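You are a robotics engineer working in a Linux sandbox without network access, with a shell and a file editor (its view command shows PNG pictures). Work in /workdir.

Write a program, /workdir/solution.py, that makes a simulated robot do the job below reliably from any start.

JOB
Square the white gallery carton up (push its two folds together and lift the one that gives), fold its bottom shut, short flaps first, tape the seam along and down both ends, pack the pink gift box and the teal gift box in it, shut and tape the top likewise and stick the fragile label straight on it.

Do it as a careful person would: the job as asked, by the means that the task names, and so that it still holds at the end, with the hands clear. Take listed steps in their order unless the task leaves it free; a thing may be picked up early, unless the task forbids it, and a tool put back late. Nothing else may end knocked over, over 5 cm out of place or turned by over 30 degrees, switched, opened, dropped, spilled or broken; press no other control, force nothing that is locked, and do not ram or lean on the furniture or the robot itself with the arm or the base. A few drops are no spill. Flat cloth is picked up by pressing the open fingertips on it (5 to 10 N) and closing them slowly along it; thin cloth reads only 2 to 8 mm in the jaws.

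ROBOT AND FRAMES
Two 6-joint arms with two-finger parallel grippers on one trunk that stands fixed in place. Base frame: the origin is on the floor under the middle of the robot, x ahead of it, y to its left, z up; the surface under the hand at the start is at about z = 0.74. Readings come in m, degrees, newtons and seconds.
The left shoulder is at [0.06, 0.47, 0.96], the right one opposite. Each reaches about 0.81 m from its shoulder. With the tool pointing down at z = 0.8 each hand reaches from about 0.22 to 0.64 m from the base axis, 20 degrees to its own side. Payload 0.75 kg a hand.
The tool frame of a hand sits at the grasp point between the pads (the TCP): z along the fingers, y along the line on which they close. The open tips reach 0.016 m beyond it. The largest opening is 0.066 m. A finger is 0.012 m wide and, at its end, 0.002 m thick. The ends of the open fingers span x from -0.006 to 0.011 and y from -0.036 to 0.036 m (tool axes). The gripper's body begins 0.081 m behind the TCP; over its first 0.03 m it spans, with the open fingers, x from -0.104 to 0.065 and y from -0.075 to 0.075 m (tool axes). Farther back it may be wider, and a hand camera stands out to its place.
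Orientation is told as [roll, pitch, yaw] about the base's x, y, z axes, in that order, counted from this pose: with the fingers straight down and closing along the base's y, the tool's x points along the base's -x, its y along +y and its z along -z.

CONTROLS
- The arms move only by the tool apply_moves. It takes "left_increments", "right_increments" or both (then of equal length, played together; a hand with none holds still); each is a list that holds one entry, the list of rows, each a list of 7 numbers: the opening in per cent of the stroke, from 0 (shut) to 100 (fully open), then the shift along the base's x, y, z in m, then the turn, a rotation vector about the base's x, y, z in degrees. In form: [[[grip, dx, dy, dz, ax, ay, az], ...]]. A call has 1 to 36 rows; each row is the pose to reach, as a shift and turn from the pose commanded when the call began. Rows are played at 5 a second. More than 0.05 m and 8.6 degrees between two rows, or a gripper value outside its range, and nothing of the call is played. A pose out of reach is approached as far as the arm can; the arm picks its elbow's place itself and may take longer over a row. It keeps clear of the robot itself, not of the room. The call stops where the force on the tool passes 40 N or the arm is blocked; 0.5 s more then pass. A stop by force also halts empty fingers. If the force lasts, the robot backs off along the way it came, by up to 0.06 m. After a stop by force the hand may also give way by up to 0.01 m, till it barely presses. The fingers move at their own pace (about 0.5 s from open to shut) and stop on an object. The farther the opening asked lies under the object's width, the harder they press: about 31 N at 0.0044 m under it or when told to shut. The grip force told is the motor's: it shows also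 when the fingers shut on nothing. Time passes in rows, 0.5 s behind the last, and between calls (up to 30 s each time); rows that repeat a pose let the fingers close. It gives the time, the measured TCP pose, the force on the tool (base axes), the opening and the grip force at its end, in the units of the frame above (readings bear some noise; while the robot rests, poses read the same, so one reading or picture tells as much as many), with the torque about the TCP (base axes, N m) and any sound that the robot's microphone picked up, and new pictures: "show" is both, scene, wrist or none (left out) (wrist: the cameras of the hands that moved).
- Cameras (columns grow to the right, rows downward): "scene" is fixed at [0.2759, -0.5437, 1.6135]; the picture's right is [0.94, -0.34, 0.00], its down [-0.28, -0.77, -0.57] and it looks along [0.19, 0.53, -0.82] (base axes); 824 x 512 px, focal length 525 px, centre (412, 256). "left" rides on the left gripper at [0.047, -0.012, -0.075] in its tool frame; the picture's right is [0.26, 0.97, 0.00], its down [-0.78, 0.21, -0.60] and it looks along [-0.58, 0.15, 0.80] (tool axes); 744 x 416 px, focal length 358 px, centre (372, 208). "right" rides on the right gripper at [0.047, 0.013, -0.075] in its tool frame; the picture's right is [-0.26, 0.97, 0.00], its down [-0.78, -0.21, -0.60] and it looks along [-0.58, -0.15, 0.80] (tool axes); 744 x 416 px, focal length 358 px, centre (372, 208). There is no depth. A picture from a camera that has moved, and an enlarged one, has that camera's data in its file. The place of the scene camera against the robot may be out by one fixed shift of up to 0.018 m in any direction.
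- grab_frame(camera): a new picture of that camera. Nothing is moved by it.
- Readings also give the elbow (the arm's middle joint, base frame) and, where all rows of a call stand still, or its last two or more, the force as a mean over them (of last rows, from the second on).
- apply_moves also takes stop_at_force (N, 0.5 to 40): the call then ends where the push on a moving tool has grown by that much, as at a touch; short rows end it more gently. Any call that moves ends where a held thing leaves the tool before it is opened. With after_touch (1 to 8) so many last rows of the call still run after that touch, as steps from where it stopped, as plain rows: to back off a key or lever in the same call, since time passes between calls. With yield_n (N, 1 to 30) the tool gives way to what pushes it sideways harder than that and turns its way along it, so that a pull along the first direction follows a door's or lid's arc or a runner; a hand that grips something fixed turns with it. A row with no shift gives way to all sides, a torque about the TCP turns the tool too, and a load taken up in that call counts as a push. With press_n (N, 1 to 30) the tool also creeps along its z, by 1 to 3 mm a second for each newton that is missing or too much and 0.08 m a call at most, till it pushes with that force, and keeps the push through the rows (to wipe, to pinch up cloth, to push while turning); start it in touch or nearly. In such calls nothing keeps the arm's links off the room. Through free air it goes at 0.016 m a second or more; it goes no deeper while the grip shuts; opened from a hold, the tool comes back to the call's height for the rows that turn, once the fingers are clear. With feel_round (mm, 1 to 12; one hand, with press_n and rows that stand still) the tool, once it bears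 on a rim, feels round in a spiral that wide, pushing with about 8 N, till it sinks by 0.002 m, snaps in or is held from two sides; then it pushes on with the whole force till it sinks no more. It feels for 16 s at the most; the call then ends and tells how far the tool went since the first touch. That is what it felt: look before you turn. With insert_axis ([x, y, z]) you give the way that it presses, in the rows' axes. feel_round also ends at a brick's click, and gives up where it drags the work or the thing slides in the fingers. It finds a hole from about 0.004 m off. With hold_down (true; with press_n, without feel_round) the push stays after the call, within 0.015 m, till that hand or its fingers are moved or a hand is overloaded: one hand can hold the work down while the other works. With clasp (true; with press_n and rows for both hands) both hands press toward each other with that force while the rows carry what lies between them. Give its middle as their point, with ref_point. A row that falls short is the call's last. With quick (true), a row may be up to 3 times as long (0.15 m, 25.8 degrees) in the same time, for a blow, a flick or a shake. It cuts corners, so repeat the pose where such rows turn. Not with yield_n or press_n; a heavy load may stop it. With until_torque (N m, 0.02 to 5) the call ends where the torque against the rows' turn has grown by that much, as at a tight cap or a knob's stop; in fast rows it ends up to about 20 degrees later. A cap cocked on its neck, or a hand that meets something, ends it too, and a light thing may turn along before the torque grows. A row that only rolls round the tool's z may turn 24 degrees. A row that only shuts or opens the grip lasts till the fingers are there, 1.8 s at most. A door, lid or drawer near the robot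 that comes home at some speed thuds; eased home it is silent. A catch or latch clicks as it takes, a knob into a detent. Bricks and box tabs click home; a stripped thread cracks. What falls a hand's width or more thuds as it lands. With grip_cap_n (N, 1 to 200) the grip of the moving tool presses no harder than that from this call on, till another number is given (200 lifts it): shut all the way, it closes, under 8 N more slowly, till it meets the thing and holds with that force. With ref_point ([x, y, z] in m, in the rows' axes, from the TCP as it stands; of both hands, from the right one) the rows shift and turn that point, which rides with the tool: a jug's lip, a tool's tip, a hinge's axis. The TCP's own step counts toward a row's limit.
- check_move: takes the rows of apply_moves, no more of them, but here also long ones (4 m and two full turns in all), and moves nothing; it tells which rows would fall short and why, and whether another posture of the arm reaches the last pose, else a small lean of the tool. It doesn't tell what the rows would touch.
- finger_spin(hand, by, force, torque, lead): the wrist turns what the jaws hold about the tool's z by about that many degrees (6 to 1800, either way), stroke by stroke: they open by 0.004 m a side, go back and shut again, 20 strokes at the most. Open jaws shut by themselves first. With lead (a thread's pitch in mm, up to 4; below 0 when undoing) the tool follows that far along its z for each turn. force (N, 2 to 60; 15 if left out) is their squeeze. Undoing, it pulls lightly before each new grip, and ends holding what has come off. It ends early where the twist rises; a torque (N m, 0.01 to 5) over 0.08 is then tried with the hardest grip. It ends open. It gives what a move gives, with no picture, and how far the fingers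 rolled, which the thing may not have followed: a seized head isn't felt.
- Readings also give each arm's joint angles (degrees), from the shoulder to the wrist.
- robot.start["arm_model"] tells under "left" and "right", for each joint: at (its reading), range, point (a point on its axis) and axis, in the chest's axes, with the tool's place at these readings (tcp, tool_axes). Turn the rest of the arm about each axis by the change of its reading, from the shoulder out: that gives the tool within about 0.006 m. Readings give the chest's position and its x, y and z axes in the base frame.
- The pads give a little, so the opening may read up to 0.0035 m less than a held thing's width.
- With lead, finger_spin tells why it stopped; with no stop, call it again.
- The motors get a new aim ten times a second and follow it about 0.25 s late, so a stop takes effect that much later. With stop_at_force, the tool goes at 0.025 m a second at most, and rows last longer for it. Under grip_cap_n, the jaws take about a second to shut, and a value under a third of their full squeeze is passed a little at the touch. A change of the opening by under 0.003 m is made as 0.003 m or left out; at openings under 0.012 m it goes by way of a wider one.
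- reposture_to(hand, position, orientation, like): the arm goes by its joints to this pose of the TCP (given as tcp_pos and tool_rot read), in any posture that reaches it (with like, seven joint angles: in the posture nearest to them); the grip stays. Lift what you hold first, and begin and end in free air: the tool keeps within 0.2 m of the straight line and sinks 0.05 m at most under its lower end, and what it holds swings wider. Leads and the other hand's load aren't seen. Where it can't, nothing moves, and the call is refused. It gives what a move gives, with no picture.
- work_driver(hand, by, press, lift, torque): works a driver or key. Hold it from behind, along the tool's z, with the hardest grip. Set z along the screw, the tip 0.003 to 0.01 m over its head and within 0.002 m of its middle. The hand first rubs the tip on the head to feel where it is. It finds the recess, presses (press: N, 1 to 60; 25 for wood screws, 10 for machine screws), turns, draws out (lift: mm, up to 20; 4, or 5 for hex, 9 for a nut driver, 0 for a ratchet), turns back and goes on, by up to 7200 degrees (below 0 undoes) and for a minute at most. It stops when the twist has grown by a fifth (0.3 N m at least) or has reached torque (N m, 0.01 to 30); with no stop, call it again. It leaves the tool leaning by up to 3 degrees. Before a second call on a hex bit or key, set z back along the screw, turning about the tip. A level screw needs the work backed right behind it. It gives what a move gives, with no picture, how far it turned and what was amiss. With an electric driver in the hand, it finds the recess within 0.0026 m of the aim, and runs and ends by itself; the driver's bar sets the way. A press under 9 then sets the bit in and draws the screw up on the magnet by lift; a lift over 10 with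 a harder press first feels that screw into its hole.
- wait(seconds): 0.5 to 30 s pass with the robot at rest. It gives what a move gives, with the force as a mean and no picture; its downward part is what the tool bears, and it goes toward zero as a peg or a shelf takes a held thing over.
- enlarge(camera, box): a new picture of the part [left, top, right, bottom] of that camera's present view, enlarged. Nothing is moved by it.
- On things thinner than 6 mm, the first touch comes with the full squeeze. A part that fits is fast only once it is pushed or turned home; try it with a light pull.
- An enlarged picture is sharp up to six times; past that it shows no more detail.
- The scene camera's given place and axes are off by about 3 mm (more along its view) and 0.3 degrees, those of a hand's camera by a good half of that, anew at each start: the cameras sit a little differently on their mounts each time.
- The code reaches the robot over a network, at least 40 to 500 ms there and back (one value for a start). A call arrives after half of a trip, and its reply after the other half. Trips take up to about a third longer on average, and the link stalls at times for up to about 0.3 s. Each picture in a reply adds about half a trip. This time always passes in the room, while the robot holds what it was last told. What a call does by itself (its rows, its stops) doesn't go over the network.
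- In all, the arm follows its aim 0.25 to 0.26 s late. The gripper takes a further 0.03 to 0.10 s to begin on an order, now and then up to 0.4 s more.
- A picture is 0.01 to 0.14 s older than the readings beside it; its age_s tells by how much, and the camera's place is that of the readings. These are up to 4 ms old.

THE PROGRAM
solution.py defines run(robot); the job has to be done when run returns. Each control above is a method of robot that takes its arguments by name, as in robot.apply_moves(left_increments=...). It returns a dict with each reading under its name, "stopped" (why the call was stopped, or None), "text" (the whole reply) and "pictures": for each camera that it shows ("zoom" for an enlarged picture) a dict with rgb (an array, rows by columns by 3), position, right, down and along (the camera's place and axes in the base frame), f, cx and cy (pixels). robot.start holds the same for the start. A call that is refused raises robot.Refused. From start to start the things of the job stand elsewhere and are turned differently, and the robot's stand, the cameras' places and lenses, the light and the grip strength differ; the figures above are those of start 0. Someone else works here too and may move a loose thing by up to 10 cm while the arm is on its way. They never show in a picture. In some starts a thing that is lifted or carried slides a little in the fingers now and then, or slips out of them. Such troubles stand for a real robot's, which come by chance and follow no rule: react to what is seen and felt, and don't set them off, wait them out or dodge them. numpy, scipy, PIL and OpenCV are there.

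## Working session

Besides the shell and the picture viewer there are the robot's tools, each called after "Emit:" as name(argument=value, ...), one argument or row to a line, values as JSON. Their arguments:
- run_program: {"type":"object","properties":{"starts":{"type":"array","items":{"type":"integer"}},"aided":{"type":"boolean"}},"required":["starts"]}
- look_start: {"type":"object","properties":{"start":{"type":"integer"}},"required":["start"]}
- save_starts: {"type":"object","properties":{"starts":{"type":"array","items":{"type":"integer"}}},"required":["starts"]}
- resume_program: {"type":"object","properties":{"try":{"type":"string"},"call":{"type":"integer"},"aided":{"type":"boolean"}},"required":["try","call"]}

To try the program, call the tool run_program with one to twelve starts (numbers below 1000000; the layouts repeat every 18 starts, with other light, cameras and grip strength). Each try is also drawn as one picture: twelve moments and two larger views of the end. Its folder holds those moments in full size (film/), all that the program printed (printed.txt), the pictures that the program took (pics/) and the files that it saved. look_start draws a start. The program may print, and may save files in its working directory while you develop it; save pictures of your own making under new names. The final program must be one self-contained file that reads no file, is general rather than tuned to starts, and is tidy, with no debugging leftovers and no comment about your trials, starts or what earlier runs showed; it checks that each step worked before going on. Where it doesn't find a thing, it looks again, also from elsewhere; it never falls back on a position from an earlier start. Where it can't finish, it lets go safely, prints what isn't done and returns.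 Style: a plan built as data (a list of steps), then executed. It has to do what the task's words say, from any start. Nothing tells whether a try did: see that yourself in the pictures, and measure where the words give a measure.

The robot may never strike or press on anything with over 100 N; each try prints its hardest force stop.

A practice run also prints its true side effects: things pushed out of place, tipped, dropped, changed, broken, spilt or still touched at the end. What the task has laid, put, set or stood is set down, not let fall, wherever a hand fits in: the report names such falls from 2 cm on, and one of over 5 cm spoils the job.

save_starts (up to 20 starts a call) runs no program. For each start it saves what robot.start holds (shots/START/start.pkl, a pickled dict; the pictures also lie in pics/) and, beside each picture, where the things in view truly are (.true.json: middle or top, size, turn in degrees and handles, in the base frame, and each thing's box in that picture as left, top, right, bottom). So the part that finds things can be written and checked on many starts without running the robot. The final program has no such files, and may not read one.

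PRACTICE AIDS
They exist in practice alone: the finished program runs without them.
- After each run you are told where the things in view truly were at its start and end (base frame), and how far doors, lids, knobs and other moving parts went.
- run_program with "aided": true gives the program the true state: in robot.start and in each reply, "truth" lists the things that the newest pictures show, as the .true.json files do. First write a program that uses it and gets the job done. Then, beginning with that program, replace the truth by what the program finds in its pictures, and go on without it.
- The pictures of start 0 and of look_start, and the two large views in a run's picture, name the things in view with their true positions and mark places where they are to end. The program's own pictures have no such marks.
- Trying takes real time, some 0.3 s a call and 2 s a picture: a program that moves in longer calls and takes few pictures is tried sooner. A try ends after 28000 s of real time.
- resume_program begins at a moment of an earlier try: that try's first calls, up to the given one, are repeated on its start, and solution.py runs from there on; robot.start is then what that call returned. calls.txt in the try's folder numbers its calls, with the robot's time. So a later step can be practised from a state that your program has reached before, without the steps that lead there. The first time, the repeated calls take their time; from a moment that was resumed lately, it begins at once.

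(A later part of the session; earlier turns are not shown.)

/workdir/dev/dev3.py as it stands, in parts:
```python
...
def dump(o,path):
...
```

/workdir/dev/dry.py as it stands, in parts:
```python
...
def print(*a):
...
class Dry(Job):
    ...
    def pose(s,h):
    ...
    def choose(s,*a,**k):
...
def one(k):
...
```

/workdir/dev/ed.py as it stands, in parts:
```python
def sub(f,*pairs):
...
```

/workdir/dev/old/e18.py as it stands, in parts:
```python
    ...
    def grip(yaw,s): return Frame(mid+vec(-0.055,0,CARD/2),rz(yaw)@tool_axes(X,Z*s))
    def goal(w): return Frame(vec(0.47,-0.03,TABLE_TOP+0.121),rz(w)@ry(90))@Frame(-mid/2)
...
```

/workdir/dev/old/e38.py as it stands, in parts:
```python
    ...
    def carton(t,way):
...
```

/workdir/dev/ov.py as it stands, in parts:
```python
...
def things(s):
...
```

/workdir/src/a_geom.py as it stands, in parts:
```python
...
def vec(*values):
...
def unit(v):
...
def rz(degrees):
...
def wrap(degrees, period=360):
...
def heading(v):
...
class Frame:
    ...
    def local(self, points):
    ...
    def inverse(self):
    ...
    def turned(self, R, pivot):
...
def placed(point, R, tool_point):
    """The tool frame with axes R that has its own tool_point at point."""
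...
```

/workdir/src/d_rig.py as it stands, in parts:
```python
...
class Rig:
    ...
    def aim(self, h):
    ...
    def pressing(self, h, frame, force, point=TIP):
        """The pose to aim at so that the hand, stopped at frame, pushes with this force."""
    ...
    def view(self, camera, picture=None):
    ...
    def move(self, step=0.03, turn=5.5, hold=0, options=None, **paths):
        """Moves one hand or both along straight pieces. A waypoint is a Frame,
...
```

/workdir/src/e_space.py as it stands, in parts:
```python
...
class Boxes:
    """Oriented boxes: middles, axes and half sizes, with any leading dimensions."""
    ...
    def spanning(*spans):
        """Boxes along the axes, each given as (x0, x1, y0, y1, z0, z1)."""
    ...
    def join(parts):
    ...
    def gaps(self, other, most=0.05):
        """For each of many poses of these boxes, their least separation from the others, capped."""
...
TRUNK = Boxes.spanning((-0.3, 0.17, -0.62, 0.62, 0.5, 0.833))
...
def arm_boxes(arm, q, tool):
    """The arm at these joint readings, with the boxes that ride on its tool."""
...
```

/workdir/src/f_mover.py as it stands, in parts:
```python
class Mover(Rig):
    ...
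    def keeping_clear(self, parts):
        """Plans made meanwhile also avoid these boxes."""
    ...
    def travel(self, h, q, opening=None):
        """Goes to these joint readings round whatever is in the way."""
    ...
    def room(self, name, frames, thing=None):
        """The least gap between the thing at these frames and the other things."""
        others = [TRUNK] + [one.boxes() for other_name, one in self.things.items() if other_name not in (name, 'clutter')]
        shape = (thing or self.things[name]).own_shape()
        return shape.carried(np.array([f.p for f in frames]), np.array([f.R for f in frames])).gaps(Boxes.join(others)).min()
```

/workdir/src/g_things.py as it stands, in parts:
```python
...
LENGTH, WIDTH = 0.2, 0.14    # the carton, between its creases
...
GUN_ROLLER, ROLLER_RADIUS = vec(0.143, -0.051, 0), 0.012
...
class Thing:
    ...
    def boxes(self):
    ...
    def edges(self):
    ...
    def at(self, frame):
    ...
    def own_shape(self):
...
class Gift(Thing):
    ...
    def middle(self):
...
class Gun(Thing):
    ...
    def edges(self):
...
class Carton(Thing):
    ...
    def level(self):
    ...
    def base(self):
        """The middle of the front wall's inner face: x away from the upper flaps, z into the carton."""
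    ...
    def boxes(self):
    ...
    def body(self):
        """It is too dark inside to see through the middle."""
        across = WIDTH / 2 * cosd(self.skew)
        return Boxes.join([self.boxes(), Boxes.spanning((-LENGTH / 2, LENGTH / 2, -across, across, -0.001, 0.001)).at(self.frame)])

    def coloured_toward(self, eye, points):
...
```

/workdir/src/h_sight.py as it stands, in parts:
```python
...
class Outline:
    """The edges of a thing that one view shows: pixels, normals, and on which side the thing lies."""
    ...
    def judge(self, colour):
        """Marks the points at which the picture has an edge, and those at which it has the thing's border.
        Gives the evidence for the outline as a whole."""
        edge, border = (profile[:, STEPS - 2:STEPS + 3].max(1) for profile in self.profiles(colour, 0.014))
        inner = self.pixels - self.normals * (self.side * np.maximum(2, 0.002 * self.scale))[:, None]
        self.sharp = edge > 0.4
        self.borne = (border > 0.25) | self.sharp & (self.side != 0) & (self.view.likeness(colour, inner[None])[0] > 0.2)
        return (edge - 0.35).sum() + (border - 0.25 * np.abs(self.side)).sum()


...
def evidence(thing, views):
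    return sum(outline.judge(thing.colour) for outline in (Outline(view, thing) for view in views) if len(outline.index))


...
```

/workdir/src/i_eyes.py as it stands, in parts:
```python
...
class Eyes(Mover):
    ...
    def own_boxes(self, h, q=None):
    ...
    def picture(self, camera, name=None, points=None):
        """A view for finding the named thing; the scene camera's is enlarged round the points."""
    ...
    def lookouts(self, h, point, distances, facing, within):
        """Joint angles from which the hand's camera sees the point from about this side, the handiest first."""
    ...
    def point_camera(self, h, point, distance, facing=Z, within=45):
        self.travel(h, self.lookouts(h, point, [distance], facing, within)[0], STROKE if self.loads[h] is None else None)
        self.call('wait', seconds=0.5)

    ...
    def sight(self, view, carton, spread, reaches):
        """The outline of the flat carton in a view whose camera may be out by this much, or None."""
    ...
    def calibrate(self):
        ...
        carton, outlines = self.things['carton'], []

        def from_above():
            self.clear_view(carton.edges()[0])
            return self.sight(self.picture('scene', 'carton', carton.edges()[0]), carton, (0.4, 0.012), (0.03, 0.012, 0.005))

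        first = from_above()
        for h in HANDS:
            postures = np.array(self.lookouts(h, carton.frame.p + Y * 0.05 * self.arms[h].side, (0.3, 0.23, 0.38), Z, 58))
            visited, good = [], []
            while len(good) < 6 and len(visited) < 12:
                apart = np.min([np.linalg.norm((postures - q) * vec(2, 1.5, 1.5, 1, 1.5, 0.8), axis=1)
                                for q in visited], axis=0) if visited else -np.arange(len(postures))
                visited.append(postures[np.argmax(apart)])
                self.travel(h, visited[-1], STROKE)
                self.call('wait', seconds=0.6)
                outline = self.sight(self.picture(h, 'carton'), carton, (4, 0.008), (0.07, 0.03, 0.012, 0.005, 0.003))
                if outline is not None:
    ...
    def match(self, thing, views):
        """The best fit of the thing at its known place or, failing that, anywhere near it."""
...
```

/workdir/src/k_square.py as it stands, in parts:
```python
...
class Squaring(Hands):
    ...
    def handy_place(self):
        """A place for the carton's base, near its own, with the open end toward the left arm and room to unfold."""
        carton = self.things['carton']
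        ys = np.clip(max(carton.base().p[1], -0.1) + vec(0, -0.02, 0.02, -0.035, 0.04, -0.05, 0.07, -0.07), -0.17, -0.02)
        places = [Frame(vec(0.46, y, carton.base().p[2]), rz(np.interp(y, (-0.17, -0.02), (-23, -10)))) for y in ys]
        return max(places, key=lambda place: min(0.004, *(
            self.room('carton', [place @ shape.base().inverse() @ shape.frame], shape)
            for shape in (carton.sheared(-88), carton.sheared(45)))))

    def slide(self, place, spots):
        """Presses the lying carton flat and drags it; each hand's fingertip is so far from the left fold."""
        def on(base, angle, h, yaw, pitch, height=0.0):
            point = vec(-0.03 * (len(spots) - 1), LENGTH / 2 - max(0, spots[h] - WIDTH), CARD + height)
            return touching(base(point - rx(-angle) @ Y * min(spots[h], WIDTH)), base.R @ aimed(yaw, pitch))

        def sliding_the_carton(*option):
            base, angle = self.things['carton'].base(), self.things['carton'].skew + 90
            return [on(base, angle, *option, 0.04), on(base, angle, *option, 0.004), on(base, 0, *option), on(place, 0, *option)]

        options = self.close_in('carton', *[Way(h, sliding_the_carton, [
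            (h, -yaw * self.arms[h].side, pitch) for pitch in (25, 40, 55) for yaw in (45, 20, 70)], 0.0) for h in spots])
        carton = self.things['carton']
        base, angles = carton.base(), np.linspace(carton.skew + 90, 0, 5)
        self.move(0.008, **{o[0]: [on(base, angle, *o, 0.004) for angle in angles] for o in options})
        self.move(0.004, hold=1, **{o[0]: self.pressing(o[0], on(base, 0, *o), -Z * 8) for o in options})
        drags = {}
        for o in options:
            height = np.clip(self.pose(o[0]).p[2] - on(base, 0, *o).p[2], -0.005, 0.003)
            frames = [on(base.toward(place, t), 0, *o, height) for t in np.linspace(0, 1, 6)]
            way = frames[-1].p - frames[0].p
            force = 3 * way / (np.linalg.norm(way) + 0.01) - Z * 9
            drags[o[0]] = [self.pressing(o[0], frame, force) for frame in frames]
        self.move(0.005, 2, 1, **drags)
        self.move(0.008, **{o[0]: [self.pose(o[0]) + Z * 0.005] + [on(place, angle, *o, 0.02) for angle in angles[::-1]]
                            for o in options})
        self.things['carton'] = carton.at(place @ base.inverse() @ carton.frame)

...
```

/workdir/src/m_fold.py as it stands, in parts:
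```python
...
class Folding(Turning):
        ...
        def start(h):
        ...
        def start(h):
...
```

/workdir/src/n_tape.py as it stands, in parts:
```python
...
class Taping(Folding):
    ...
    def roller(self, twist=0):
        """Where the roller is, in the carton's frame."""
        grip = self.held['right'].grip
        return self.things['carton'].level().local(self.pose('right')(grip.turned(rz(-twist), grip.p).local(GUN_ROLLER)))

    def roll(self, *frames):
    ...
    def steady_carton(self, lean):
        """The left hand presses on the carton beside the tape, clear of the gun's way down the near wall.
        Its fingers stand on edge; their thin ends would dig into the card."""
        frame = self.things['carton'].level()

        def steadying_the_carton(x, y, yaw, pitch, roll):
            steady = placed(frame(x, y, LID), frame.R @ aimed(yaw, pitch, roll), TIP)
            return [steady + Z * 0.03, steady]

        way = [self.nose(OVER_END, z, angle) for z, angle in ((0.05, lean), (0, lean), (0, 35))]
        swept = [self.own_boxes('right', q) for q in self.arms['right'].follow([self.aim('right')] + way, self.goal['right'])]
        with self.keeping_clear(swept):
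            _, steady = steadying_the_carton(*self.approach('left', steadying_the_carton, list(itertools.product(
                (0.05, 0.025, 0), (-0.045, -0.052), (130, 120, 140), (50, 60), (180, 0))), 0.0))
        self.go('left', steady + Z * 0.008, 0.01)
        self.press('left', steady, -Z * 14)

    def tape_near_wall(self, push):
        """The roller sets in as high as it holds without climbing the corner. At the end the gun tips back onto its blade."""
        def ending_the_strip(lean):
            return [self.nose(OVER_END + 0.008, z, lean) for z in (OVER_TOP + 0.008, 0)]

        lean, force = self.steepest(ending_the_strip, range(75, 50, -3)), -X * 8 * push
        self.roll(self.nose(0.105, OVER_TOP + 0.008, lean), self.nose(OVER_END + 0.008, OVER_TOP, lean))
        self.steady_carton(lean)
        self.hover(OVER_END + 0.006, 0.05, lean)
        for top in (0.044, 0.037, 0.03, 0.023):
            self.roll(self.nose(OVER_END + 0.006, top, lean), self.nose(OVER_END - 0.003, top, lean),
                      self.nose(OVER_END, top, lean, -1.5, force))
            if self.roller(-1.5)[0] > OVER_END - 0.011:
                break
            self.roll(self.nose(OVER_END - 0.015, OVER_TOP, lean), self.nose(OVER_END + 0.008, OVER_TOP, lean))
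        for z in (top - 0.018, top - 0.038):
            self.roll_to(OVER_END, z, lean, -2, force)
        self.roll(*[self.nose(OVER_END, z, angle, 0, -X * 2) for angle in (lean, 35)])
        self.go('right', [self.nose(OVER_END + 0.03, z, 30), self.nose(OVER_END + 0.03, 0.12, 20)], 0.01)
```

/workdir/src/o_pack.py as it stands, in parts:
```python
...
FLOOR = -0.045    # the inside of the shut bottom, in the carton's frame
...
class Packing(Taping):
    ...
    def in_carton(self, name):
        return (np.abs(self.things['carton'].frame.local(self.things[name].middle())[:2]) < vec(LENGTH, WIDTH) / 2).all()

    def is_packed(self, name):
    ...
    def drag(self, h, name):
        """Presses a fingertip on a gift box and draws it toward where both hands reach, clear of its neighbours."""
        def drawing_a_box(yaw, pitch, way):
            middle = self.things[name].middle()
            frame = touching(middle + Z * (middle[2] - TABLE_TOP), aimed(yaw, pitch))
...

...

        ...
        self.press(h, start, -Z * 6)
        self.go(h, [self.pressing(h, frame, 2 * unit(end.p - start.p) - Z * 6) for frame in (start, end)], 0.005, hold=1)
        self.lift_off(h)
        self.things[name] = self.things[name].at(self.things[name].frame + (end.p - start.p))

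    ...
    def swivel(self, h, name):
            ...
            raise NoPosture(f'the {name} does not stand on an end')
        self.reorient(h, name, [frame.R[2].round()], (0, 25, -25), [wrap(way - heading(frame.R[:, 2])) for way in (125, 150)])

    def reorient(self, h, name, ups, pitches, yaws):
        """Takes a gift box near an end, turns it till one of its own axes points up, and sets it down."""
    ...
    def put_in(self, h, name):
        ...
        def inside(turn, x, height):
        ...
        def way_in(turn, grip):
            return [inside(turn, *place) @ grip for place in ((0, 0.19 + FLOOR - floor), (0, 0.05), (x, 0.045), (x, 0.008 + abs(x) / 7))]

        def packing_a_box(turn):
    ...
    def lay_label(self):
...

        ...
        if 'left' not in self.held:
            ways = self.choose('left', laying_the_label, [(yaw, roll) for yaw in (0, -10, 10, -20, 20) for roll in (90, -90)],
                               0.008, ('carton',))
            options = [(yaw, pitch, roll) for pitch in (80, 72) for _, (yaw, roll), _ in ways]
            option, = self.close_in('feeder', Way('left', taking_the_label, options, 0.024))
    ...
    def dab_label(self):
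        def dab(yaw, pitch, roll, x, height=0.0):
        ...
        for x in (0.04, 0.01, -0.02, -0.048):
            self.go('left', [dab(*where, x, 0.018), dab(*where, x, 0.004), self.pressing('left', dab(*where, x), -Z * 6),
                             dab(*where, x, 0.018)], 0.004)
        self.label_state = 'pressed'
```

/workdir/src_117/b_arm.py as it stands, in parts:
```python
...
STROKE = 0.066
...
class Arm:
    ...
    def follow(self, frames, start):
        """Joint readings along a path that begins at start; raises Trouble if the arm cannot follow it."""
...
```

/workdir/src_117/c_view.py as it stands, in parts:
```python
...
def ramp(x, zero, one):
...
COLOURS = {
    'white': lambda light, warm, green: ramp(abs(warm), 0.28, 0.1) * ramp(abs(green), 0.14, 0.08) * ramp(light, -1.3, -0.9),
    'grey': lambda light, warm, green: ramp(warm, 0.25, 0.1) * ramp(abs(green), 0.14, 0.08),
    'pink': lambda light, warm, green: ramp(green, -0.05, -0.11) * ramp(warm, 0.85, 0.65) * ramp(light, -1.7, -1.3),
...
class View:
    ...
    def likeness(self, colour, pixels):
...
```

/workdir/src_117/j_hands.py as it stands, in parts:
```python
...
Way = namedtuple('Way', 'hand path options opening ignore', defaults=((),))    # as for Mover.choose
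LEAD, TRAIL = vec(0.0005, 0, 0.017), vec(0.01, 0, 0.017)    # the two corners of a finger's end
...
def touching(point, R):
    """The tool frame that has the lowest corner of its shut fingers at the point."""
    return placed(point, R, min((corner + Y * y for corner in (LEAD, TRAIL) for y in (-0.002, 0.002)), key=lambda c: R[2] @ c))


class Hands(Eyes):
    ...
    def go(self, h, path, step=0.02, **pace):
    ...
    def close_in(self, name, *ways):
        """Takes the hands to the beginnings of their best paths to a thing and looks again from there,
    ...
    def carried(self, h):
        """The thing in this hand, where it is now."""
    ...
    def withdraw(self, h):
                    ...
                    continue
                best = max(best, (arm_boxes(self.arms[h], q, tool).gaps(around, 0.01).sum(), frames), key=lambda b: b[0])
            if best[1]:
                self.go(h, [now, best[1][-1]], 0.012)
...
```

```bash
cd /workdir; cat > /tmp/e6.py <<'E'
exec(open('/workdir/dev/ed.py').read())
sub('src/c_view.py',"""    'white': lambda light, warm, green: ramp(abs(warm), 0.28, 0.1) * ramp(abs(green), 0.14, 0.08) * ramp(light, -1.3, -0.9),
""","""    'white': lambda light, warm, green: (ramp(abs(warm), 0.28, 0.1) * ramp(abs(green), 0.14, 0.08)
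                                         * ramp(light, -1.3, -0.9)),
""")
sub('src/f_mover.py',"""        others = [TRUNK] + [one.boxes() for other_name, one in self.things.items() if other_name not in (name, 'clutter')]
        shape = (thing or self.things[name]).own_shape()
        return shape.carried(np.array([f.p for f in frames]), np.array([f.R for f in frames])).gaps(Boxes.join(others)).min()
""","""        others = [one.boxes() for other_name, one in self.things.items() if other_name not in (name, 'clutter')]
        p, R = np.array([f.p for f in frames]), np.array([f.R for f in frames])
        return (thing or self.things[name]).own_shape().carried(p, R).gaps(Boxes.join([TRUNK] + others)).min()
""")
sub('src/g_things.py',"""        return Boxes.join([self.boxes(), Boxes.spanning((-LENGTH / 2, LENGTH / 2, -across, across, -0.001, 0.001)).at(self.frame)])
""","""        screen = Boxes.spanning((-LENGTH / 2, LENGTH / 2, -across, across, -0.001, 0.001))
        return Boxes.join([self.boxes(), screen.at(self.frame)])
""")
sub('src/h_sight.py',"""        self.borne = (border > 0.25) | self.sharp & (self.side != 0) & (self.view.likeness(colour, inner[None])[0] > 0.2)
""","""        coloured = (self.side != 0) & (self.view.likeness(colour, inner[None])[0] > 0.2)
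        self.borne = (border > 0.25) | self.sharp & coloured
""","""    return sum(outline.judge(thing.colour) for outline in (Outline(view, thing) for view in views) if len(outline.index))
""","""    outlines = [Outline(view, thing) for view in views]
    return sum(outline.judge(thing.colour) for outline in outlines if len(outline.index))
""")
sub('src/i_eyes.py',"""        self.travel(h, self.lookouts(h, point, [distance], facing, within)[0], STROKE if self.loads[h] is None else None)
""","""        opening = STROKE if self.loads[h] is None else None
        self.travel(h, self.lookouts(h, point, [distance], facing, within)[0], opening)
""","""            return self.sight(self.picture('scene', 'carton', carton.edges()[0]), carton, (0.4, 0.012), (0.03, 0.012, 0.005))
""","""            view = self.picture('scene', 'carton', carton.edges()[0])
            return self.sight(view, carton, (0.4, 0.012), (0.03, 0.012, 0.005))
""","""            postures = np.array(self.lookouts(h, carton.frame.p + Y * 0.05 * self.arms[h].side, (0.3, 0.23, 0.38), Z, 58))
""","""            point = carton.frame.p + Y * 0.05 * self.arms[h].side
            postures = np.array(self.lookouts(h, point, (0.3, 0.23, 0.38), Z, 58))
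""")
sub('src/j_hands.py',"""    return placed(point, R, min((corner + Y * y for corner in (LEAD, TRAIL) for y in (-0.002, 0.002)), key=lambda c: R[2] @ c))
""","""    corners = [corner + Y * y for corner in (LEAD, TRAIL) for y in (-0.002, 0.002)]
    return placed(point, R, min(corners, key=lambda corner: R[2] @ corner))
""","""                best = max(best, (arm_boxes(self.arms[h], q, tool).gaps(around, 0.01).sum(), frames), key=lambda b: b[0])
""","""                clearance = arm_boxes(self.arms[h], q, tool).gaps(around, 0.01).sum()
                best = max(best, (clearance, frames), key=lambda b: b[0])
""")
sub('src/k_square.py',"""        ys = np.clip(max(carton.base().p[1], -0.1) + vec(0, -0.02, 0.02, -0.035, 0.04, -0.05, 0.07, -0.07), -0.17, -0.02)
""","""        shifts = vec(0, -0.02, 0.02, -0.035, 0.04, -0.05, 0.07, -0.07)
        ys = np.clip(max(carton.base().p[1], -0.1) + shifts, -0.17, -0.02)
""","""        options = self.close_in('carton', *[Way(h, sliding_the_carton, [
            (h, -yaw * self.arms[h].side, pitch) for pitch in (25, 40, 55) for yaw in (45, 20, 70)], 0.0) for h in spots])
""","""        def slants(h):
            return [(h, -yaw * self.arms[h].side, pitch) for pitch in (25, 40, 55) for yaw in (45, 20, 70)]

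        options = self.close_in('carton', *[Way(h, sliding_the_carton, slants(h), 0.0) for h in spots])
""")
sub('src/n_tape.py',"""        return self.things['carton'].level().local(self.pose('right')(grip.turned(rz(-twist), grip.p).local(GUN_ROLLER)))
""","""        in_hand = grip.turned(rz(-twist), grip.p).local(GUN_ROLLER)
        return self.things['carton'].level().local(self.pose('right')(in_hand))
""","""        swept = [self.own_boxes('right', q) for q in self.arms['right'].follow([self.aim('right')] + way, self.goal['right'])]
        with self.keeping_clear(swept):
""","""        rows = self.arms['right'].follow([self.aim('right')] + way, self.goal['right'])
        with self.keeping_clear([self.own_boxes('right', q) for q in rows]):
""","""without climbing the corner. At the end""","""without climbing the corner.
        At the end""")
sub('src/o_pack.py',"""        return (np.abs(self.things['carton'].frame.local(self.things[name].middle())[:2]) < vec(LENGTH, WIDTH) / 2).all()
""","""        x, y, _ = self.things['carton'].frame.local(self.things[name].middle())
        return abs(x) < LENGTH / 2 and abs(y) < WIDTH / 2
""","""        self.go(h, [self.pressing(h, frame, 2 * unit(end.p - start.p) - Z * 6) for frame in (start, end)], 0.005, hold=1)
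""","""        force = 2 * unit(end.p - start.p) - Z * 6
        self.go(h, [self.pressing(h, frame, force) for frame in (start, end)], 0.005, hold=1)
""","""        self.reorient(h, name, [frame.R[2].round()], (0, 25, -25), [wrap(way - heading(frame.R[:, 2])) for way in (125, 150)])
""","""        yaws = [wrap(way - heading(frame.R[:, 2])) for way in (125, 150)]
        self.reorient(h, name, [frame.R[2].round()], (0, 25, -25), yaws)
""","""            return [inside(turn, *place) @ grip for place in ((0, 0.19 + FLOOR - floor), (0, 0.05), (x, 0.045), (x, 0.008 + abs(x) / 7))]
""","""            places = (0, 0.19 + FLOOR - floor), (0, 0.05), (x, 0.045), (x, 0.008 + abs(x) / 7)
            return [inside(turn, *place) @ grip for place in places]
""","""            ways = self.choose('left', laying_the_label, [(yaw, roll) for yaw in (0, -10, 10, -20, 20) for roll in (90, -90)],
                               0.008, ('carton',))
""","""            holds = [(yaw, roll) for yaw in (0, -10, 10, -20, 20) for roll in (90, -90)]
            ways = self.choose('left', laying_the_label, holds, 0.008, ('carton',))
""","""            self.go('left', [dab(*where, x, 0.018), dab(*where, x, 0.004), self.pressing('left', dab(*where, x), -Z * 6),
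                             dab(*where, x, 0.018)], 0.004)
""","""            self.go('left', [dab(*where, x, 0.018), dab(*where, x, 0.004),
                             self.pressing('left', dab(*where, x), -Z * 6), dab(*where, x, 0.018)], 0.004)
""")
import glob,ast,re
for f in sorted(glob.glob('/workdir/src/*.py')):
    s=open(f).read(); out=[]
    for l in s.split('\n'):
        if len(l)>120:
            st=[];c=[]
            for i,ch in enumerate(l):
                if ch in '([{': st.append(i)
                elif ch in ')]}': st and st.pop()
                elif ch==' ' and st and (l[i-1]==',' or re.match(r' (for|if|\+) ',l[i:])):
                    a,b=l[:i],' '*(st[-1]+1)+l[i+1:]
                    if max(len(a),len(b))<=120: c.append((len(st),0 if l[i:].startswith(' for') else 1,i if l[i:].startswith(' for') else -i,a,b))
            if c: out+=min(c)[3:]; print('\n'.join(min(c)[3:])); continue
            print('LEFT',f,l)
        out.append(l)
    t='\n'.join(out); assert ast.dump(ast.parse(s))==ast.dump(ast.parse(t)); open(f,'w').write(t)
E
python3 /tmp/e6.py; dev/final; python3 dev/dry.py | grep -vc " ok "
```

```text
    dull = Boxes.join([disc(GUN_ROLLER, ROLLER_RADIUS, 0.026),
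                       strip((0.072, 0.028), (-0.035, 0.028), 0.056, -0.03, -0.027),
        return [self.at(Frame(self.frame.p, rz(heading(self.frame.R[:, 0])) @ rx(roll))).on_table()
                for roll in (0, 180)]
        flaps = [10 if end == 1 and in_work or 4 < self.flaps[side, end] < 80 else 0.3
                 for end in (1, -1) for side in SIDES]
            return [self] + [self.sheared(skew).on_table()
                             for skew in (-88, -63, -40, -15, 5) if abs(skew - self.skew) > 10]
        beside = self.pixels + np.multiply.outer(vec(-0.002, -0.0005, 0.0005, 0.002),
                                                 self.normals * self.scale[:, None])
            fits.append(Fit(lambda p: thing.at(pose @ Frame(p[:3], spin(p[3:] + Y * swing)) @ grip.inverse()), play,
                            views))
            return [on(base, angle, *option, 0.04), on(base, angle, *option, 0.004), on(base, 0, *option),
                    on(place, 0, *option)]
        self.go('right', [self.scoop(-0.02, angle) for angle in range(140, 74, -5)]
                + [self.scoop(-0.02, 75, 0.15, 0.04)], 0.012)
            return [(side, roll, lean, turn)
                    for side in sides for lean in (0, 15, -15) for roll in (1, -1) for turn in turns]
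            return [(x, y)
                    for y in (-0.1, -0.13, -0.16) for x in (0.46, 0.48) if self.room('carton', way(x, y)) > 0.008]
            return [at(h, start(h), *option, 0.025) + Z * 0.02] + [at(h, a, *option)
                                                                   for a in np.linspace(start(h), 90, 7)]
        self.move(0.008,
                  **{h: [at(h, a, *ways[h]) for a in range(90, 39, -10)] + [at(h, 40, *ways[h], 0.03)] for h in sides})
            turning = [Frame(spot, aimed(yaw, 0, roll))
                       for yaw in start + np.linspace(0, (turn - start) % 360 - way, 7)]
            return [(-yaw * self.arms[h].side, pitch, way)
                    for way in ways[:2] for pitch in (30, 45, 60) for yaw in (45, 20, 70)]
unused ['__call__', '__matmul__', '__sub__', '__add__', '_end'] lines 2678 longest 120
stand {'_end'}
0
```

```bash
cd /workdir; cat > /tmp/e7.py <<'E'
exec(open('/workdir/dev/ed.py').read())
sub('src/m_fold.py',"""            return [at(h, start(h), *option, 0.025) + Z * 0.02] + [at(h, a, *option)
                                                                   for a in np.linspace(start(h), 90, 7)]
""","""            return ([at(h, start(h), *option, 0.025) + Z * 0.02]
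                    + [at(h, angle, *option) for angle in np.linspace(start(h), 90, 7)])
""","""        self.move(0.008,
                  **{h: [at(h, a, *ways[h]) for a in range(90, 39, -10)] + [at(h, 40, *ways[h], 0.03)] for h in sides})
""","""        self.move(0.008, **{h: [at(h, a, *ways[h]) for a in range(90, 39, -10)] + [at(h, 40, *ways[h], 0.03)]
                            for h in sides})
""")
sub('src/j_hands.py',"""@ grip.inverse()), play,
                            views))""","""@ grip.inverse()),
                            play, views))""")
E
python3 /tmp/e7.py; dev/final; rm -rf src_126; cp -r src src_126
```

```text
unused ['__add__', '__call__', '__matmul__', '_end', '__sub__'] lines 2678 longest 120
stand {'_end'}
```

Emit:
run_program(
  starts=[108,109,110,111,112,113,114,115,116,117],
)

```text
start 108: the program ran to its end; ended at 1458 s after 693 calls; force stops 0; side effects: none; picture: runs/126_start108/film.png
truly, at the start (base frame, m): white gallery carton middle [0.47, -0.123, 0.742], turned -90.0 degrees; pink gift box middle [0.365, 0.158, 0.757], turned -86.0 degrees; white gallery carton inside top [0.426, -0.123, 0.813], turned -90.0 degrees; teal gift box middle [0.498, 0.142, 0.757], turned -96.0 degrees; fragile label middle [0.591, 0.168, 0.815], turned -96.0 degrees; white gallery carton left bottom flap middle [0.388, -0.093, 0.748], turned to 0.0 degrees (shut 90.0, open 0.0); white gallery carton front bottom flap middle [0.384, -0.123, 0.742], turned to 0.0 degrees (shut 90.0, open 0.0); white gallery carton left wall middle [0.47, -0.093, 0.748], turned to 2.0 degrees (shut 90.0, open 0.0); white gallery carton back bottom flap middle [0.383, -0.263, 0.751], turned to 0.0 degrees (shut 90.0, open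 0.0); label feeder middle [0.617, 0.165, 0.777], turned -96.0 degrees; white gallery carton right bottom flap middle [0.387, -0.293, 0.744], turned to -0.0 degrees (shut 90.0, open 0.0); white gallery carton back wall middle [0.47, -0.263, 0.751], turned to 178.0 degrees (shut 90.0, open 0.0); white gallery carton left top flap middle [0.553, -0.093, 0.748], turned to 0.0 degrees (shut 90.0, open 0.0); white gallery carton right wall middle [0.47, -0.293, 0.744], turned to 2.0 degrees (shut 90.0, open 0.0); white gallery carton front top flap middle [0.557, -0.124, 0.742], turned to 0.0 degrees (shut 90.0, open 0.0)
truly, at the end (base frame, m): white gallery carton middle [0.477, -0.096, 0.792], turned -45.0 degrees; fragile label middle [0.451, -0.132, 0.845], turned -136.0 degrees; red tape gun middle [0.499, -0.542, 0.769], turned 10.0 degrees; white gallery carton back wall middle [0.379, -0.202, 0.792], turned to 92.5 degrees (shut 90.0, open 0.0); white gallery carton back top flap middle [0.405, -0.176, 0.843], turned to 90.2 degrees (shut 90.0, open 0.0); white gallery carton right top flap middle [0.474, -0.196, 0.839], turned to 90.4 degrees (shut 90.0, open 0.0); white gallery carton right wall middle [0.5, -0.221, 0.792], turned to 87.5 degrees (shut 90.0, open 0.0); white gallery carton front top flap middle [0.452, -0.121, 0.843], turned to 90.4 degrees (shut 90.0, open 0.0); white gallery carton left top flap middle [0.382, -0.101, 0.838], turned to 92.1 degrees (shut 90.0, open 0.0); label feeder middle [0.617, 0.165, 0.777], turned -96.0 degrees
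truly, parts that move: white gallery carton left bottom flap turns from 90 (shut) to 0 (open) degrees: 0 at the start, -0.1 to 158.1 on the way, 89.7 at the end; white gallery carton front bottom flap turns from 90 (shut) to 0 (open) degrees: 0 at the start, -1.5 to 90.5 on the way, 90 at the end; white gallery carton left wall turns from 90 (shut) to 0 (open) degrees: 2 at the start, 2 to 135 on the way, 87.5 at the end; white gallery carton back bottom flap turns from 90 (shut) to 0 (open) degrees: 0 at the start, -1.5 to 90.4 on the way, 90 at the end; white gallery carton right bottom flap turns from 90 (shut) to 0 (open) degrees: -0 at the start, -0 to 157.6 on the way, 89.7 at the end; white gallery carton back wall turns from 90 (shut) to 0 (open) degrees: 178 at the start, 45 to 178 on the way, 92.5 at the end; white gallery carton left top flap turns from 90 (shut) to 0 (open) degrees: 0 at the start, 0 to 154.8 on the way, 92.1 at the end; white gallery carton right wall turns from 90 (shut) to 0 (open) degrees: 2 at the start, 2 to 135 on the way, 87.5 at the end
The carton is packed, taped and labelled.

start 109: the program ran to its end; ended at 1767 s after 772 calls; force stops 0; side effects: none; picture: runs/126_start109/film.png
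truly, at the start (base frame, m): pink gift box middle [0.409, 0.09, 0.757], turned -75.0 degrees; white gallery carton inside top [0.475, -0.17, 0.813], turned -90.0 degrees; teal gift box middle [0.528, 0.114, 0.757], turned -74.0 degrees; fragile label middle [0.648, 0.107, 0.815], turned -89.0 degrees; white gallery carton left bottom flap middle [0.438, -0.14, 0.748], turned to 0.0 degrees (shut 90.0, open 0.0); white gallery carton front bottom flap middle [0.434, -0.17, 0.742], turned to 0.0 degrees (shut 90.0, open 0.0); white gallery carton left wall middle [0.52, -0.14, 0.748], turned to 2.0 degrees (shut 90.0, open 0.0); white gallery carton back bottom flap middle [0.434, -0.31, 0.751], turned to 0.0 degrees (shut 90.0, open 0.0); white gallery carton right bottom flap middle [0.438, -0.34, 0.744], turned to -0.0 degrees (shut 90.0, open 0.0); white gallery carton back wall middle [0.52, -0.31, 0.751], turned to 178.0 degrees (shut 90.0, open 0.0); white gallery carton left top flap middle [0.602, -0.14, 0.748], turned to 0.0 degrees (shut 90.0, open 0.0); white gallery carton front top flap middle [0.606, -0.17, 0.742], turned to 0.0 degrees (shut 90.0, open 0.0); label feeder middle [0.674, 0.107, 0.777], turned -89.0 degrees; white gallery carton back top flap middle [0.606, -0.31, 0.751], turned to 0.0 degrees (shut 90.0, open 0.0)
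truly, at the end (base frame, m): white gallery carton middle [0.475, -0.101, 0.792], turned -47.0 degrees; fragile label middle [0.449, -0.137, 0.845], turned -137.0 degrees; red tape gun middle [0.542, -0.6, 0.769], turned -4.0 degrees; white gallery carton back wall middle [0.374, -0.203, 0.792], turned to 92.0 degrees (shut 90.0, open 0.0)
truly, parts that move: white gallery carton left bottom flap turns from 90 (shut) to 0 (open) degrees: 0 at the start, 0 to 154.9 on the way, 89.7 at the end; white gallery carton front bottom flap turns from 90 (shut) to 0 (open) degrees: 0 at the start, -1.5 to 90.5 on the way, 90 at the end; white gallery carton left wall turns from 90 (shut) to 0 (open) degrees: 2 at the start, 2 to 135 on the way, 88 at the end; white gallery carton back bottom flap turns from 90 (shut) to 0 (open) degrees: 0 at the start, -1.4 to 90.5 on the way, 90 at the end; white gallery carton right bottom flap turns from 90 (shut) to 0 (open) degrees: -0 at the start, -0 to 158.5 on the way, 89.7 at the end; white gallery carton back wall turns from 90 (shut) to 0 (open) degrees: 178 at the start, 45 to 178 on the way, 92 at the end; white gallery carton left top flap turns from 90 (shut) to 0 (open) degrees: 0 at the start, 0 to 158.4 on the way, 93.3 at the end; white gallery carton front top flap turns from 90 (shut) to 0 (open) degrees: 0 at the start, -1.6 to 90.5 on the way, 90.4 at the end
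pack the pink gift box: the left hand has no posture for drawing a box
The carton is packed, taped and labelled.

start 110: the program ran to its end; ended at 1558 s after 694 calls; force stops 0; side effects: none; picture: runs/126_start110/film.png
truly, at the start (base frame, m): white gallery carton middle [0.52, -0.12, 0.742], turned -90.0 degrees; pink gift box middle [0.408, 0.117, 0.757], turned -95.0 degrees; white gallery carton inside top [0.475, -0.12, 0.813], turned -90.0 degrees; teal gift box middle [0.548, 0.159, 0.757], turned -75.0 degrees; fragile label middle [0.647, 0.14, 0.815], turned -91.0 degrees; white gallery carton back bottom flap middle [0.434, -0.26, 0.751], turned to 0.0 degrees (shut 90.0, open 0.0); white gallery carton front bottom flap middle [0.434, -0.12, 0.742], turned to 0.0 degrees (shut 90.0, open 0.0); white gallery carton left bottom flap middle [0.438, -0.09, 0.748], turned to 0.0 degrees (shut 90.0, open 0.0); white gallery carton back wall middle [0.52, -0.26, 0.751], turned to 178.0 degrees (shut 90.0, open 0.0); white gallery carton left wall middle [0.52, -0.09, 0.748], turned to 2.0 degrees (shut 90.0, open 0.0); white gallery carton back top flap middle [0.606, -0.26, 0.751], turned to 0.0 degrees (shut 90.0, open 0.0); white gallery carton front top flap middle [0.606, -0.12, 0.742], turned to 0.0 degrees (shut 90.0, open 0.0); white gallery carton left top flap middle [0.602, -0.09, 0.748], turned to 0.0 degrees (shut 90.0, open 0.0); red tape gun middle [0.558, -0.536, 0.769], turned 1.0 degrees
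truly, at the end (base frame, m): white gallery carton middle [0.482, -0.097, 0.792], turned -44.0 degrees; fragile label middle [0.455, -0.132, 0.845], turned -135.0 degrees; white gallery carton back wall middle [0.385, -0.204, 0.792], turned to 92.4 degrees (shut 90.0, open 0.0); white gallery carton back top flap middle [0.41, -0.178, 0.843], turned to 90.2 degrees (shut 90.0, open 0.0); white gallery carton right top flap middle [0.48, -0.198, 0.839], turned to 90.1 degrees (shut 90.0, open 0.0); white gallery carton right wall middle [0.506, -0.222, 0.792], turned to 87.6 degrees (shut 90.0, open 0.0); red tape gun middle [0.555, -0.535, 0.769], turned 2.0 degrees; white gallery carton back bottom flap middle [0.41, -0.178, 0.742], turned to 90.0 degrees (shut 90.0, open 0.0); white gallery carton left top flap middle [0.387, -0.103, 0.839], turned to 90.7 degrees (shut 90.0, open 0.0); white gallery carton front top flap middle [0.457, -0.123, 0.843], turned to 90.3 degrees (shut 90.0, open 0.0); white gallery carton left wall middle [0.36, -0.079, 0.792], turned to 87.6 degrees (shut 90.0, open 0.0)
truly, parts that move: white gallery carton back bottom flap turns from 90 (shut) to 0 (open) degrees: 0 at the start, -1.5 to 90.5 on the way, 90 at the end; white gallery carton front bottom flap turns from 90 (shut) to 0 (open) degrees: 0 at the start, -1.5 to 90.6 on the way, 90 at the end; white gallery carton left bottom flap turns from 90 (shut) to 0 (open) degrees: 0 at the start, -0.1 to 159.8 on the way, 89.7 at the end; white gallery carton back wall turns from 90 (shut) to 0 (open) degrees: 178 at the start, 45 to 178 on the way, 92.4 at the end; white gallery carton left wall turns from 90 (shut) to 0 (open) degrees: 2 at the start, 2 to 135 on the way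, 87.6 at the end; white gallery carton back top flap turns from 90 (shut) to 0 (open) degrees: 0 at the start, -0.7 to 90.4 on the way, 90.2 at the end; white gallery carton front top flap turns from 90 (shut) to 0 (open) degrees: 0 at the start, -2.2 to 90.4 on the way, 90.3 at the end; white gallery carton left top flap turns from 90 (shut) to 0 (open) degrees: 0 at the start, 0 to 156.6 on the way, 90.7 at the end
The carton is packed, taped and labelled.

start 111: the program ran to its end; ended at 820 s after 348 calls; force stops 6, the hardest at 40 N; side effects: none; picture: runs/126_start111/film.png
truly, at the start (base frame, m): white gallery carton middle [0.42, -0.02, 0.742], turned -90.0 degrees; pink gift box middle [0.307, 0.255, 0.757], turned -101.0 degrees; white gallery carton inside top [0.375, -0.02, 0.813], turned -90.0 degrees; teal gift box middle [0.438, 0.261, 0.757], turned -112.0 degrees; fragile label middle [0.54, 0.263, 0.815], turned -86.0 degrees; label feeder middle [0.566, 0.265, 0.777], turned -86.0 degrees; white gallery carton left bottom flap middle [0.338, 0.01, 0.748], turned to 0.0 degrees (shut 90.0, open 0.0); white gallery carton front bottom flap middle [0.334, -0.02, 0.742], turned to 0.0 degrees (shut 90.0, open 0.0); white gallery carton left wall middle [0.42, 0.01, 0.748], turned to 2.0 degrees (shut 90.0, open 0.0); white gallery carton back bottom flap middle [0.334, -0.16, 0.751], turned to 0.0 degrees (shut 90.0, open 0.0); white gallery carton right bottom flap middle [0.338, -0.19, 0.744], turned to -0.0 degrees (shut 90.0, open 0.0); white gallery carton back wall middle [0.42, -0.16, 0.751], turned to 178.0 degrees (shut 90.0, open 0.0); white gallery carton left top flap middle [0.502, 0.01, 0.748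], turned to 0.0 degrees (shut 90.0, open 0.0); white gallery carton front top flap middle [0.506, -0.02, 0.742], turned to 0.0 degrees (shut 90.0, open 0.0); white gallery carton right wall middle [0.42, -0.19, 0.744], turned to 2.0 degrees (shut 90.0, open 0.0); white gallery carton back top flap middle [0.506, -0.16, 0.751], turned to 0.0 degrees (shut 90.0, open 0.0)
truly, at the end (base frame, m): white gallery carton middle [0.511, -0.059, 0.861], turned 110.0 degrees; pink gift box middle [0.307, 0.255, 0.757], turned -101.0 degrees; white gallery carton inside top [0.443, -0.083, 0.906], turned 110.0 degrees; teal gift box middle [0.438, 0.261, 0.757], turned -112.0 degrees; fragile label middle [0.54, 0.263, 0.815], turned -86.0 degrees; red tape gun middle [0.462, -0.437, 0.769], turned 0.0 degrees; white gallery carton left wall middle [0.477, -0.176, 0.861], turned to 87.6 degrees (shut 90.0, open 0.0); white gallery carton left bottom flap middle [0.466, -0.143, 0.904], turned to 96.5 degrees (shut 90.0, open 0.0); white gallery carton back wall middle [0.374, -0.103, 0.861], turned to 92.4 degrees (shut 90.0, open 0.0); label feeder middle [0.566, 0.265, 0.777], turned -86.0 degrees; white gallery carton left top flap middle [0.477, -0.176, 0.779], turned to 0.0 degrees (shut 90.0, open 0.0); white gallery carton back bottom flap middle [0.408, -0.09, 0.912], turned to 90.4 degrees (shut 90.0, open 0.0); white gallery carton back top flap middle [0.375, -0.102, 0.775], turned to 1.2 degrees (shut 90.0, open 0.0); white gallery carton front bottom flap middle [0.477, -0.071, 0.912], turned to 90.6 degrees (shut 90.0, open 0.0); white gallery carton right bottom flap middle [0.418, -0.019, 0.907], turned to 92.2 degrees (shut 90.0, open 0.0); white gallery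 carton right wall middle [0.407, 0.015, 0.861], turned to 87.6 degrees (shut 90.0, open 0.0)
truly, parts that move: white gallery carton left bottom flap turns from 90 (shut) to 0 (open) degrees: 0 at the start, -0.2 to 159.4 on the way, 96.5 at the end; white gallery carton front bottom flap turns from 90 (shut) to 0 (open) degrees: 0 at the start, -1.4 to 90.6 on the way, 90.6 at the end; white gallery carton left wall turns from 90 (shut) to 0 (open) degrees: 2 at the start, 2 to 135 on the way, 87.6 at the end; white gallery carton back bottom flap turns from 90 (shut) to 0 (open) degrees: 0 at the start, -1.5 to 90.4 on the way, 90.4 at the end; white gallery carton right bottom flap turns from 90 (shut) to 0 (open) degrees: -0 at the start, -0 to 155.9 on the way, 92.2 at the end; white gallery carton back wall turns from 90 (shut) to 0 (open) degrees: 178 at the start, 45 to 178 on the way, 92.4 at the end; white gallery carton left top flap turns from 90 (shut) to 0 (open) degrees: 0 at the start, 0 to 0 on the way, 0 at the end; white gallery carton front top flap turns from 90 (shut) to 0 (open) degrees: 0 at the start, -1.5 to 1.3 on the way, 0.3 at the end
tape the bottom: the move was stopped: stopped in row 4 (right hand): the force on the tool passed its limit at 40 N (the readings are from after the stop); the commanded pose is now the measured one
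tape the bottom: the move was stopped: stopped in row 3 (right hand): the force on the tool passed its limit at 40 N (the readings are from after the stop); the commanded pose is now the measured one
tape the bottom: the move was stopped: stopped in row 3 (right hand): the force on the tool passed its limit at 40 N (the readings are from after the stop); the commanded pose is now the measured one
tape the bottom: the right hand cannot reach [ 0.408 -0.003  1.115]
Not done: tape the bottom; turn the carton over; pack the pink gift box; pack the teal gift box; stand the carton with its top up; fold the short flaps of the top; fold the long flaps of the top; tape the top; put the gun back; lay the label on; press the label down

start 112: the program ran to its end; ended at 1732 s after 855 calls; force stops 0; side effects: none; picture: runs/126_start112/film.png
truly, at the start (base frame, m): white gallery carton middle [0.419, -0.072, 0.742], turned -90.0 degrees; pink gift box middle [0.304, 0.213, 0.757], turned -76.0 degrees; white gallery carton inside top [0.375, -0.072, 0.813], turned -90.0 degrees; teal gift box middle [0.417, 0.17, 0.757], turned -101.0 degrees; fragile label middle [0.531, 0.221, 0.815], turned -100.0 degrees; white gallery carton left bottom flap middle [0.337, -0.042, 0.748], turned to 0.0 degrees (shut 90.0, open 0.0); white gallery carton front bottom flap middle [0.333, -0.072, 0.742], turned to 0.0 degrees (shut 90.0, open 0.0); white gallery carton left wall middle [0.419, -0.042, 0.748], turned to 2.0 degrees (shut 90.0, open 0.0); white gallery carton back bottom flap middle [0.333, -0.212, 0.751], turned to 0.0 degrees (shut 90.0, open 0.0); white gallery carton left top flap middle [0.502, -0.042, 0.748], turned to 0.0 degrees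 (shut 90.0, open 0.0); white gallery carton back wall middle [0.419, -0.212, 0.751], turned to 178.0 degrees (shut 90.0, open 0.0); white gallery carton front top flap middle [0.506, -0.072, 0.742], turned to 0.0 degrees (shut 90.0, open 0.0); label feeder middle [0.556, 0.216, 0.777], turned -100.0 degrees; white gallery carton back top flap middle [0.505, -0.212, 0.751], turned to 0.0 degrees (shut 90.0, open 0.0)
truly, at the end (base frame, m): white gallery carton middle [0.478, -0.101, 0.792], turned -46.0 degrees; fragile label middle [0.451, -0.133, 0.845], turned -137.0 degrees; red tape gun middle [0.455, -0.475, 0.769], turned -8.0 degrees; white gallery carton back wall middle [0.378, -0.203, 0.792], turned to 91.9 degrees (shut 90.0, open 0.0); white gallery carton back top flap middle [0.404, -0.178, 0.843], turned to 90.2 degrees (shut 90.0, open 0.0); white gallery carton right top flap middle [0.473, -0.2, 0.839], turned to 90.5 degrees (shut 90.0, open 0.0); white gallery carton right wall middle [0.499, -0.225, 0.792], turned to 88.1 degrees (shut 90.0, open 0.0); white gallery carton back bottom flap middle [0.404, -0.178, 0.742], turned to 90.0 degrees (shut 90.0, open 0.0); white gallery carton front top flap middle [0.453, -0.125, 0.843], turned to 90.4 degrees (shut 90.0, open 0.0); white gallery carton left top flap middle [0.383, -0.103, 0.838], turned to 91.6 degrees (shut 90.0, open 0.0); label feeder middle [0.556, 0.216, 0.777], turned -100.0 degrees; white gallery carton left wall middle [0.358, -0.078, 0.792], turned to 88.1 degrees (shut 90.0, open 0.0)
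truly, parts that move: white gallery carton left bottom flap turns from 90 (shut) to 0 (open) degrees: 0 at the start, 0 to 160.3 on the way, 89.7 at the end; white gallery carton front bottom flap turns from 90 (shut) to 0 (open) degrees: 0 at the start, -1.5 to 90.6 on the way, 90 at the end; white gallery carton left wall turns from 90 (shut) to 0 (open) degrees: 2 at the start, 2 to 135 on the way, 88.1 at the end; white gallery carton back bottom flap turns from 90 (shut) to 0 (open) degrees: 0 at the start, -1.5 to 90.8 on the way, 90 at the end; white gallery carton left top flap turns from 90 (shut) to 0 (open) degrees: 0 at the start, 0 to 156.6 on the way, 91.6 at the end; white gallery carton back wall turns from 90 (shut) to 0 (open) degrees: 178 at the start, 45 to 178 on the way, 91.9 at the end; white gallery carton front top flap turns from 90 (shut) to 0 (open) degrees: 0 at the start, -1.2 to 90.5 on the way, 90.4 at the end; white gallery carton back top flap turns from 90 (shut) to 0 (open) degrees: 0 at the start, -1.2 to 90.5 on the way, 90.2 at the end
pack the pink gift box: the left hand has no posture for drawing a box
The carton is packed, taped and labelled.

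start 113: the program ran to its end; ended at 1538 s after 743 calls; force stops 0; side effects: teal gift box was let fall 2 cm into its place; picture: runs/126_start113/film.png
truly, at the start (base frame, m): white gallery carton middle [0.42, -0.12, 0.742], turned -90.0 degrees; pink gift box middle [0.33, 0.139, 0.757], turned -87.0 degrees; white gallery carton inside top [0.375, -0.12, 0.813], turned -90.0 degrees; teal gift box middle [0.414, 0.127, 0.757], turned -99.0 degrees; fragile label middle [0.522, 0.158, 0.815], turned -79.0 degrees; label feeder middle [0.548, 0.163, 0.777], turned -79.0 degrees; white gallery carton left bottom flap middle [0.338, -0.09, 0.748], turned to 0.0 degrees (shut 90.0, open 0.0); white gallery carton front bottom flap middle [0.334, -0.12, 0.742], turned to 0.0 degrees (shut 90.0, open 0.0); white gallery carton left wall middle [0.42, -0.09, 0.748], turned to 2.0 degrees (shut 90.0, open 0.0); white gallery carton back bottom flap middle [0.334, -0.26, 0.751], turned to 0.0 degrees (shut 90.0, open 0.0); white gallery carton right bottom flap middle [0.338, -0.29, 0.744], turned to -0.0 degrees (shut 90.0, open 0.0); white gallery carton back wall middle [0.42, -0.26, 0.751], turned to 178.0 degrees (shut 90.0, open 0.0); white gallery carton left top flap middle [0.502, -0.09, 0.748], turned to 0.0 degrees (shut 90.0, open 0.0); white gallery carton right wall middle [0.42, -0.29, 0.744], turned to 2.0 degrees (shut 90.0, open 0.0); white gallery carton front top flap middle [0.506, -0.12, 0.742], turned to 0.0 degrees (shut 90.0, open 0.0); white gallery carton back top flap middle [0.506, -0.26, 0.751], turned to 0.0 degrees (shut 90.0, open 0.0)
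truly, at the end (base frame, m): white gallery carton middle [0.485, -0.102, 0.792], turned -45.0 degrees; fragile label middle [0.534, 0.157, 0.815], turned -68.0 degrees; red tape gun middle [0.453, -0.506, 0.769], turned -1.0 degrees; white gallery carton back wall middle [0.388, -0.207, 0.792], turned to 92.3 degrees (shut 90.0, open 0.0); white gallery carton back top flap middle [0.413, -0.182, 0.843], turned to 90.3 degrees (shut 90.0, open 0.0); white gallery carton right top flap middle [0.482, -0.202, 0.839], turned to 90.3 degrees (shut 90.0, open 0.0); white gallery carton right wall middle [0.509, -0.226, 0.792], turned to 87.7 degrees (shut 90.0, open 0.0); white gallery carton back bottom flap middle [0.413, -0.182, 0.742], turned to 90.0 degrees (shut 90.0, open 0.0); white gallery carton left top flap middle [0.39, -0.107, 0.838], turned to 91.3 degrees (shut 90.0, open 0.0); white gallery carton front top flap middle [0.46, -0.127, 0.843], turned to 90.4 degrees (shut 90.0, open 0.0); white gallery carton left wall middle [0.364, -0.083, 0.792], turned to 87.7 degrees (shut 90.0, open 0.0); label feeder middle [0.547, 0.163, 0.777], turned -79.0 degrees
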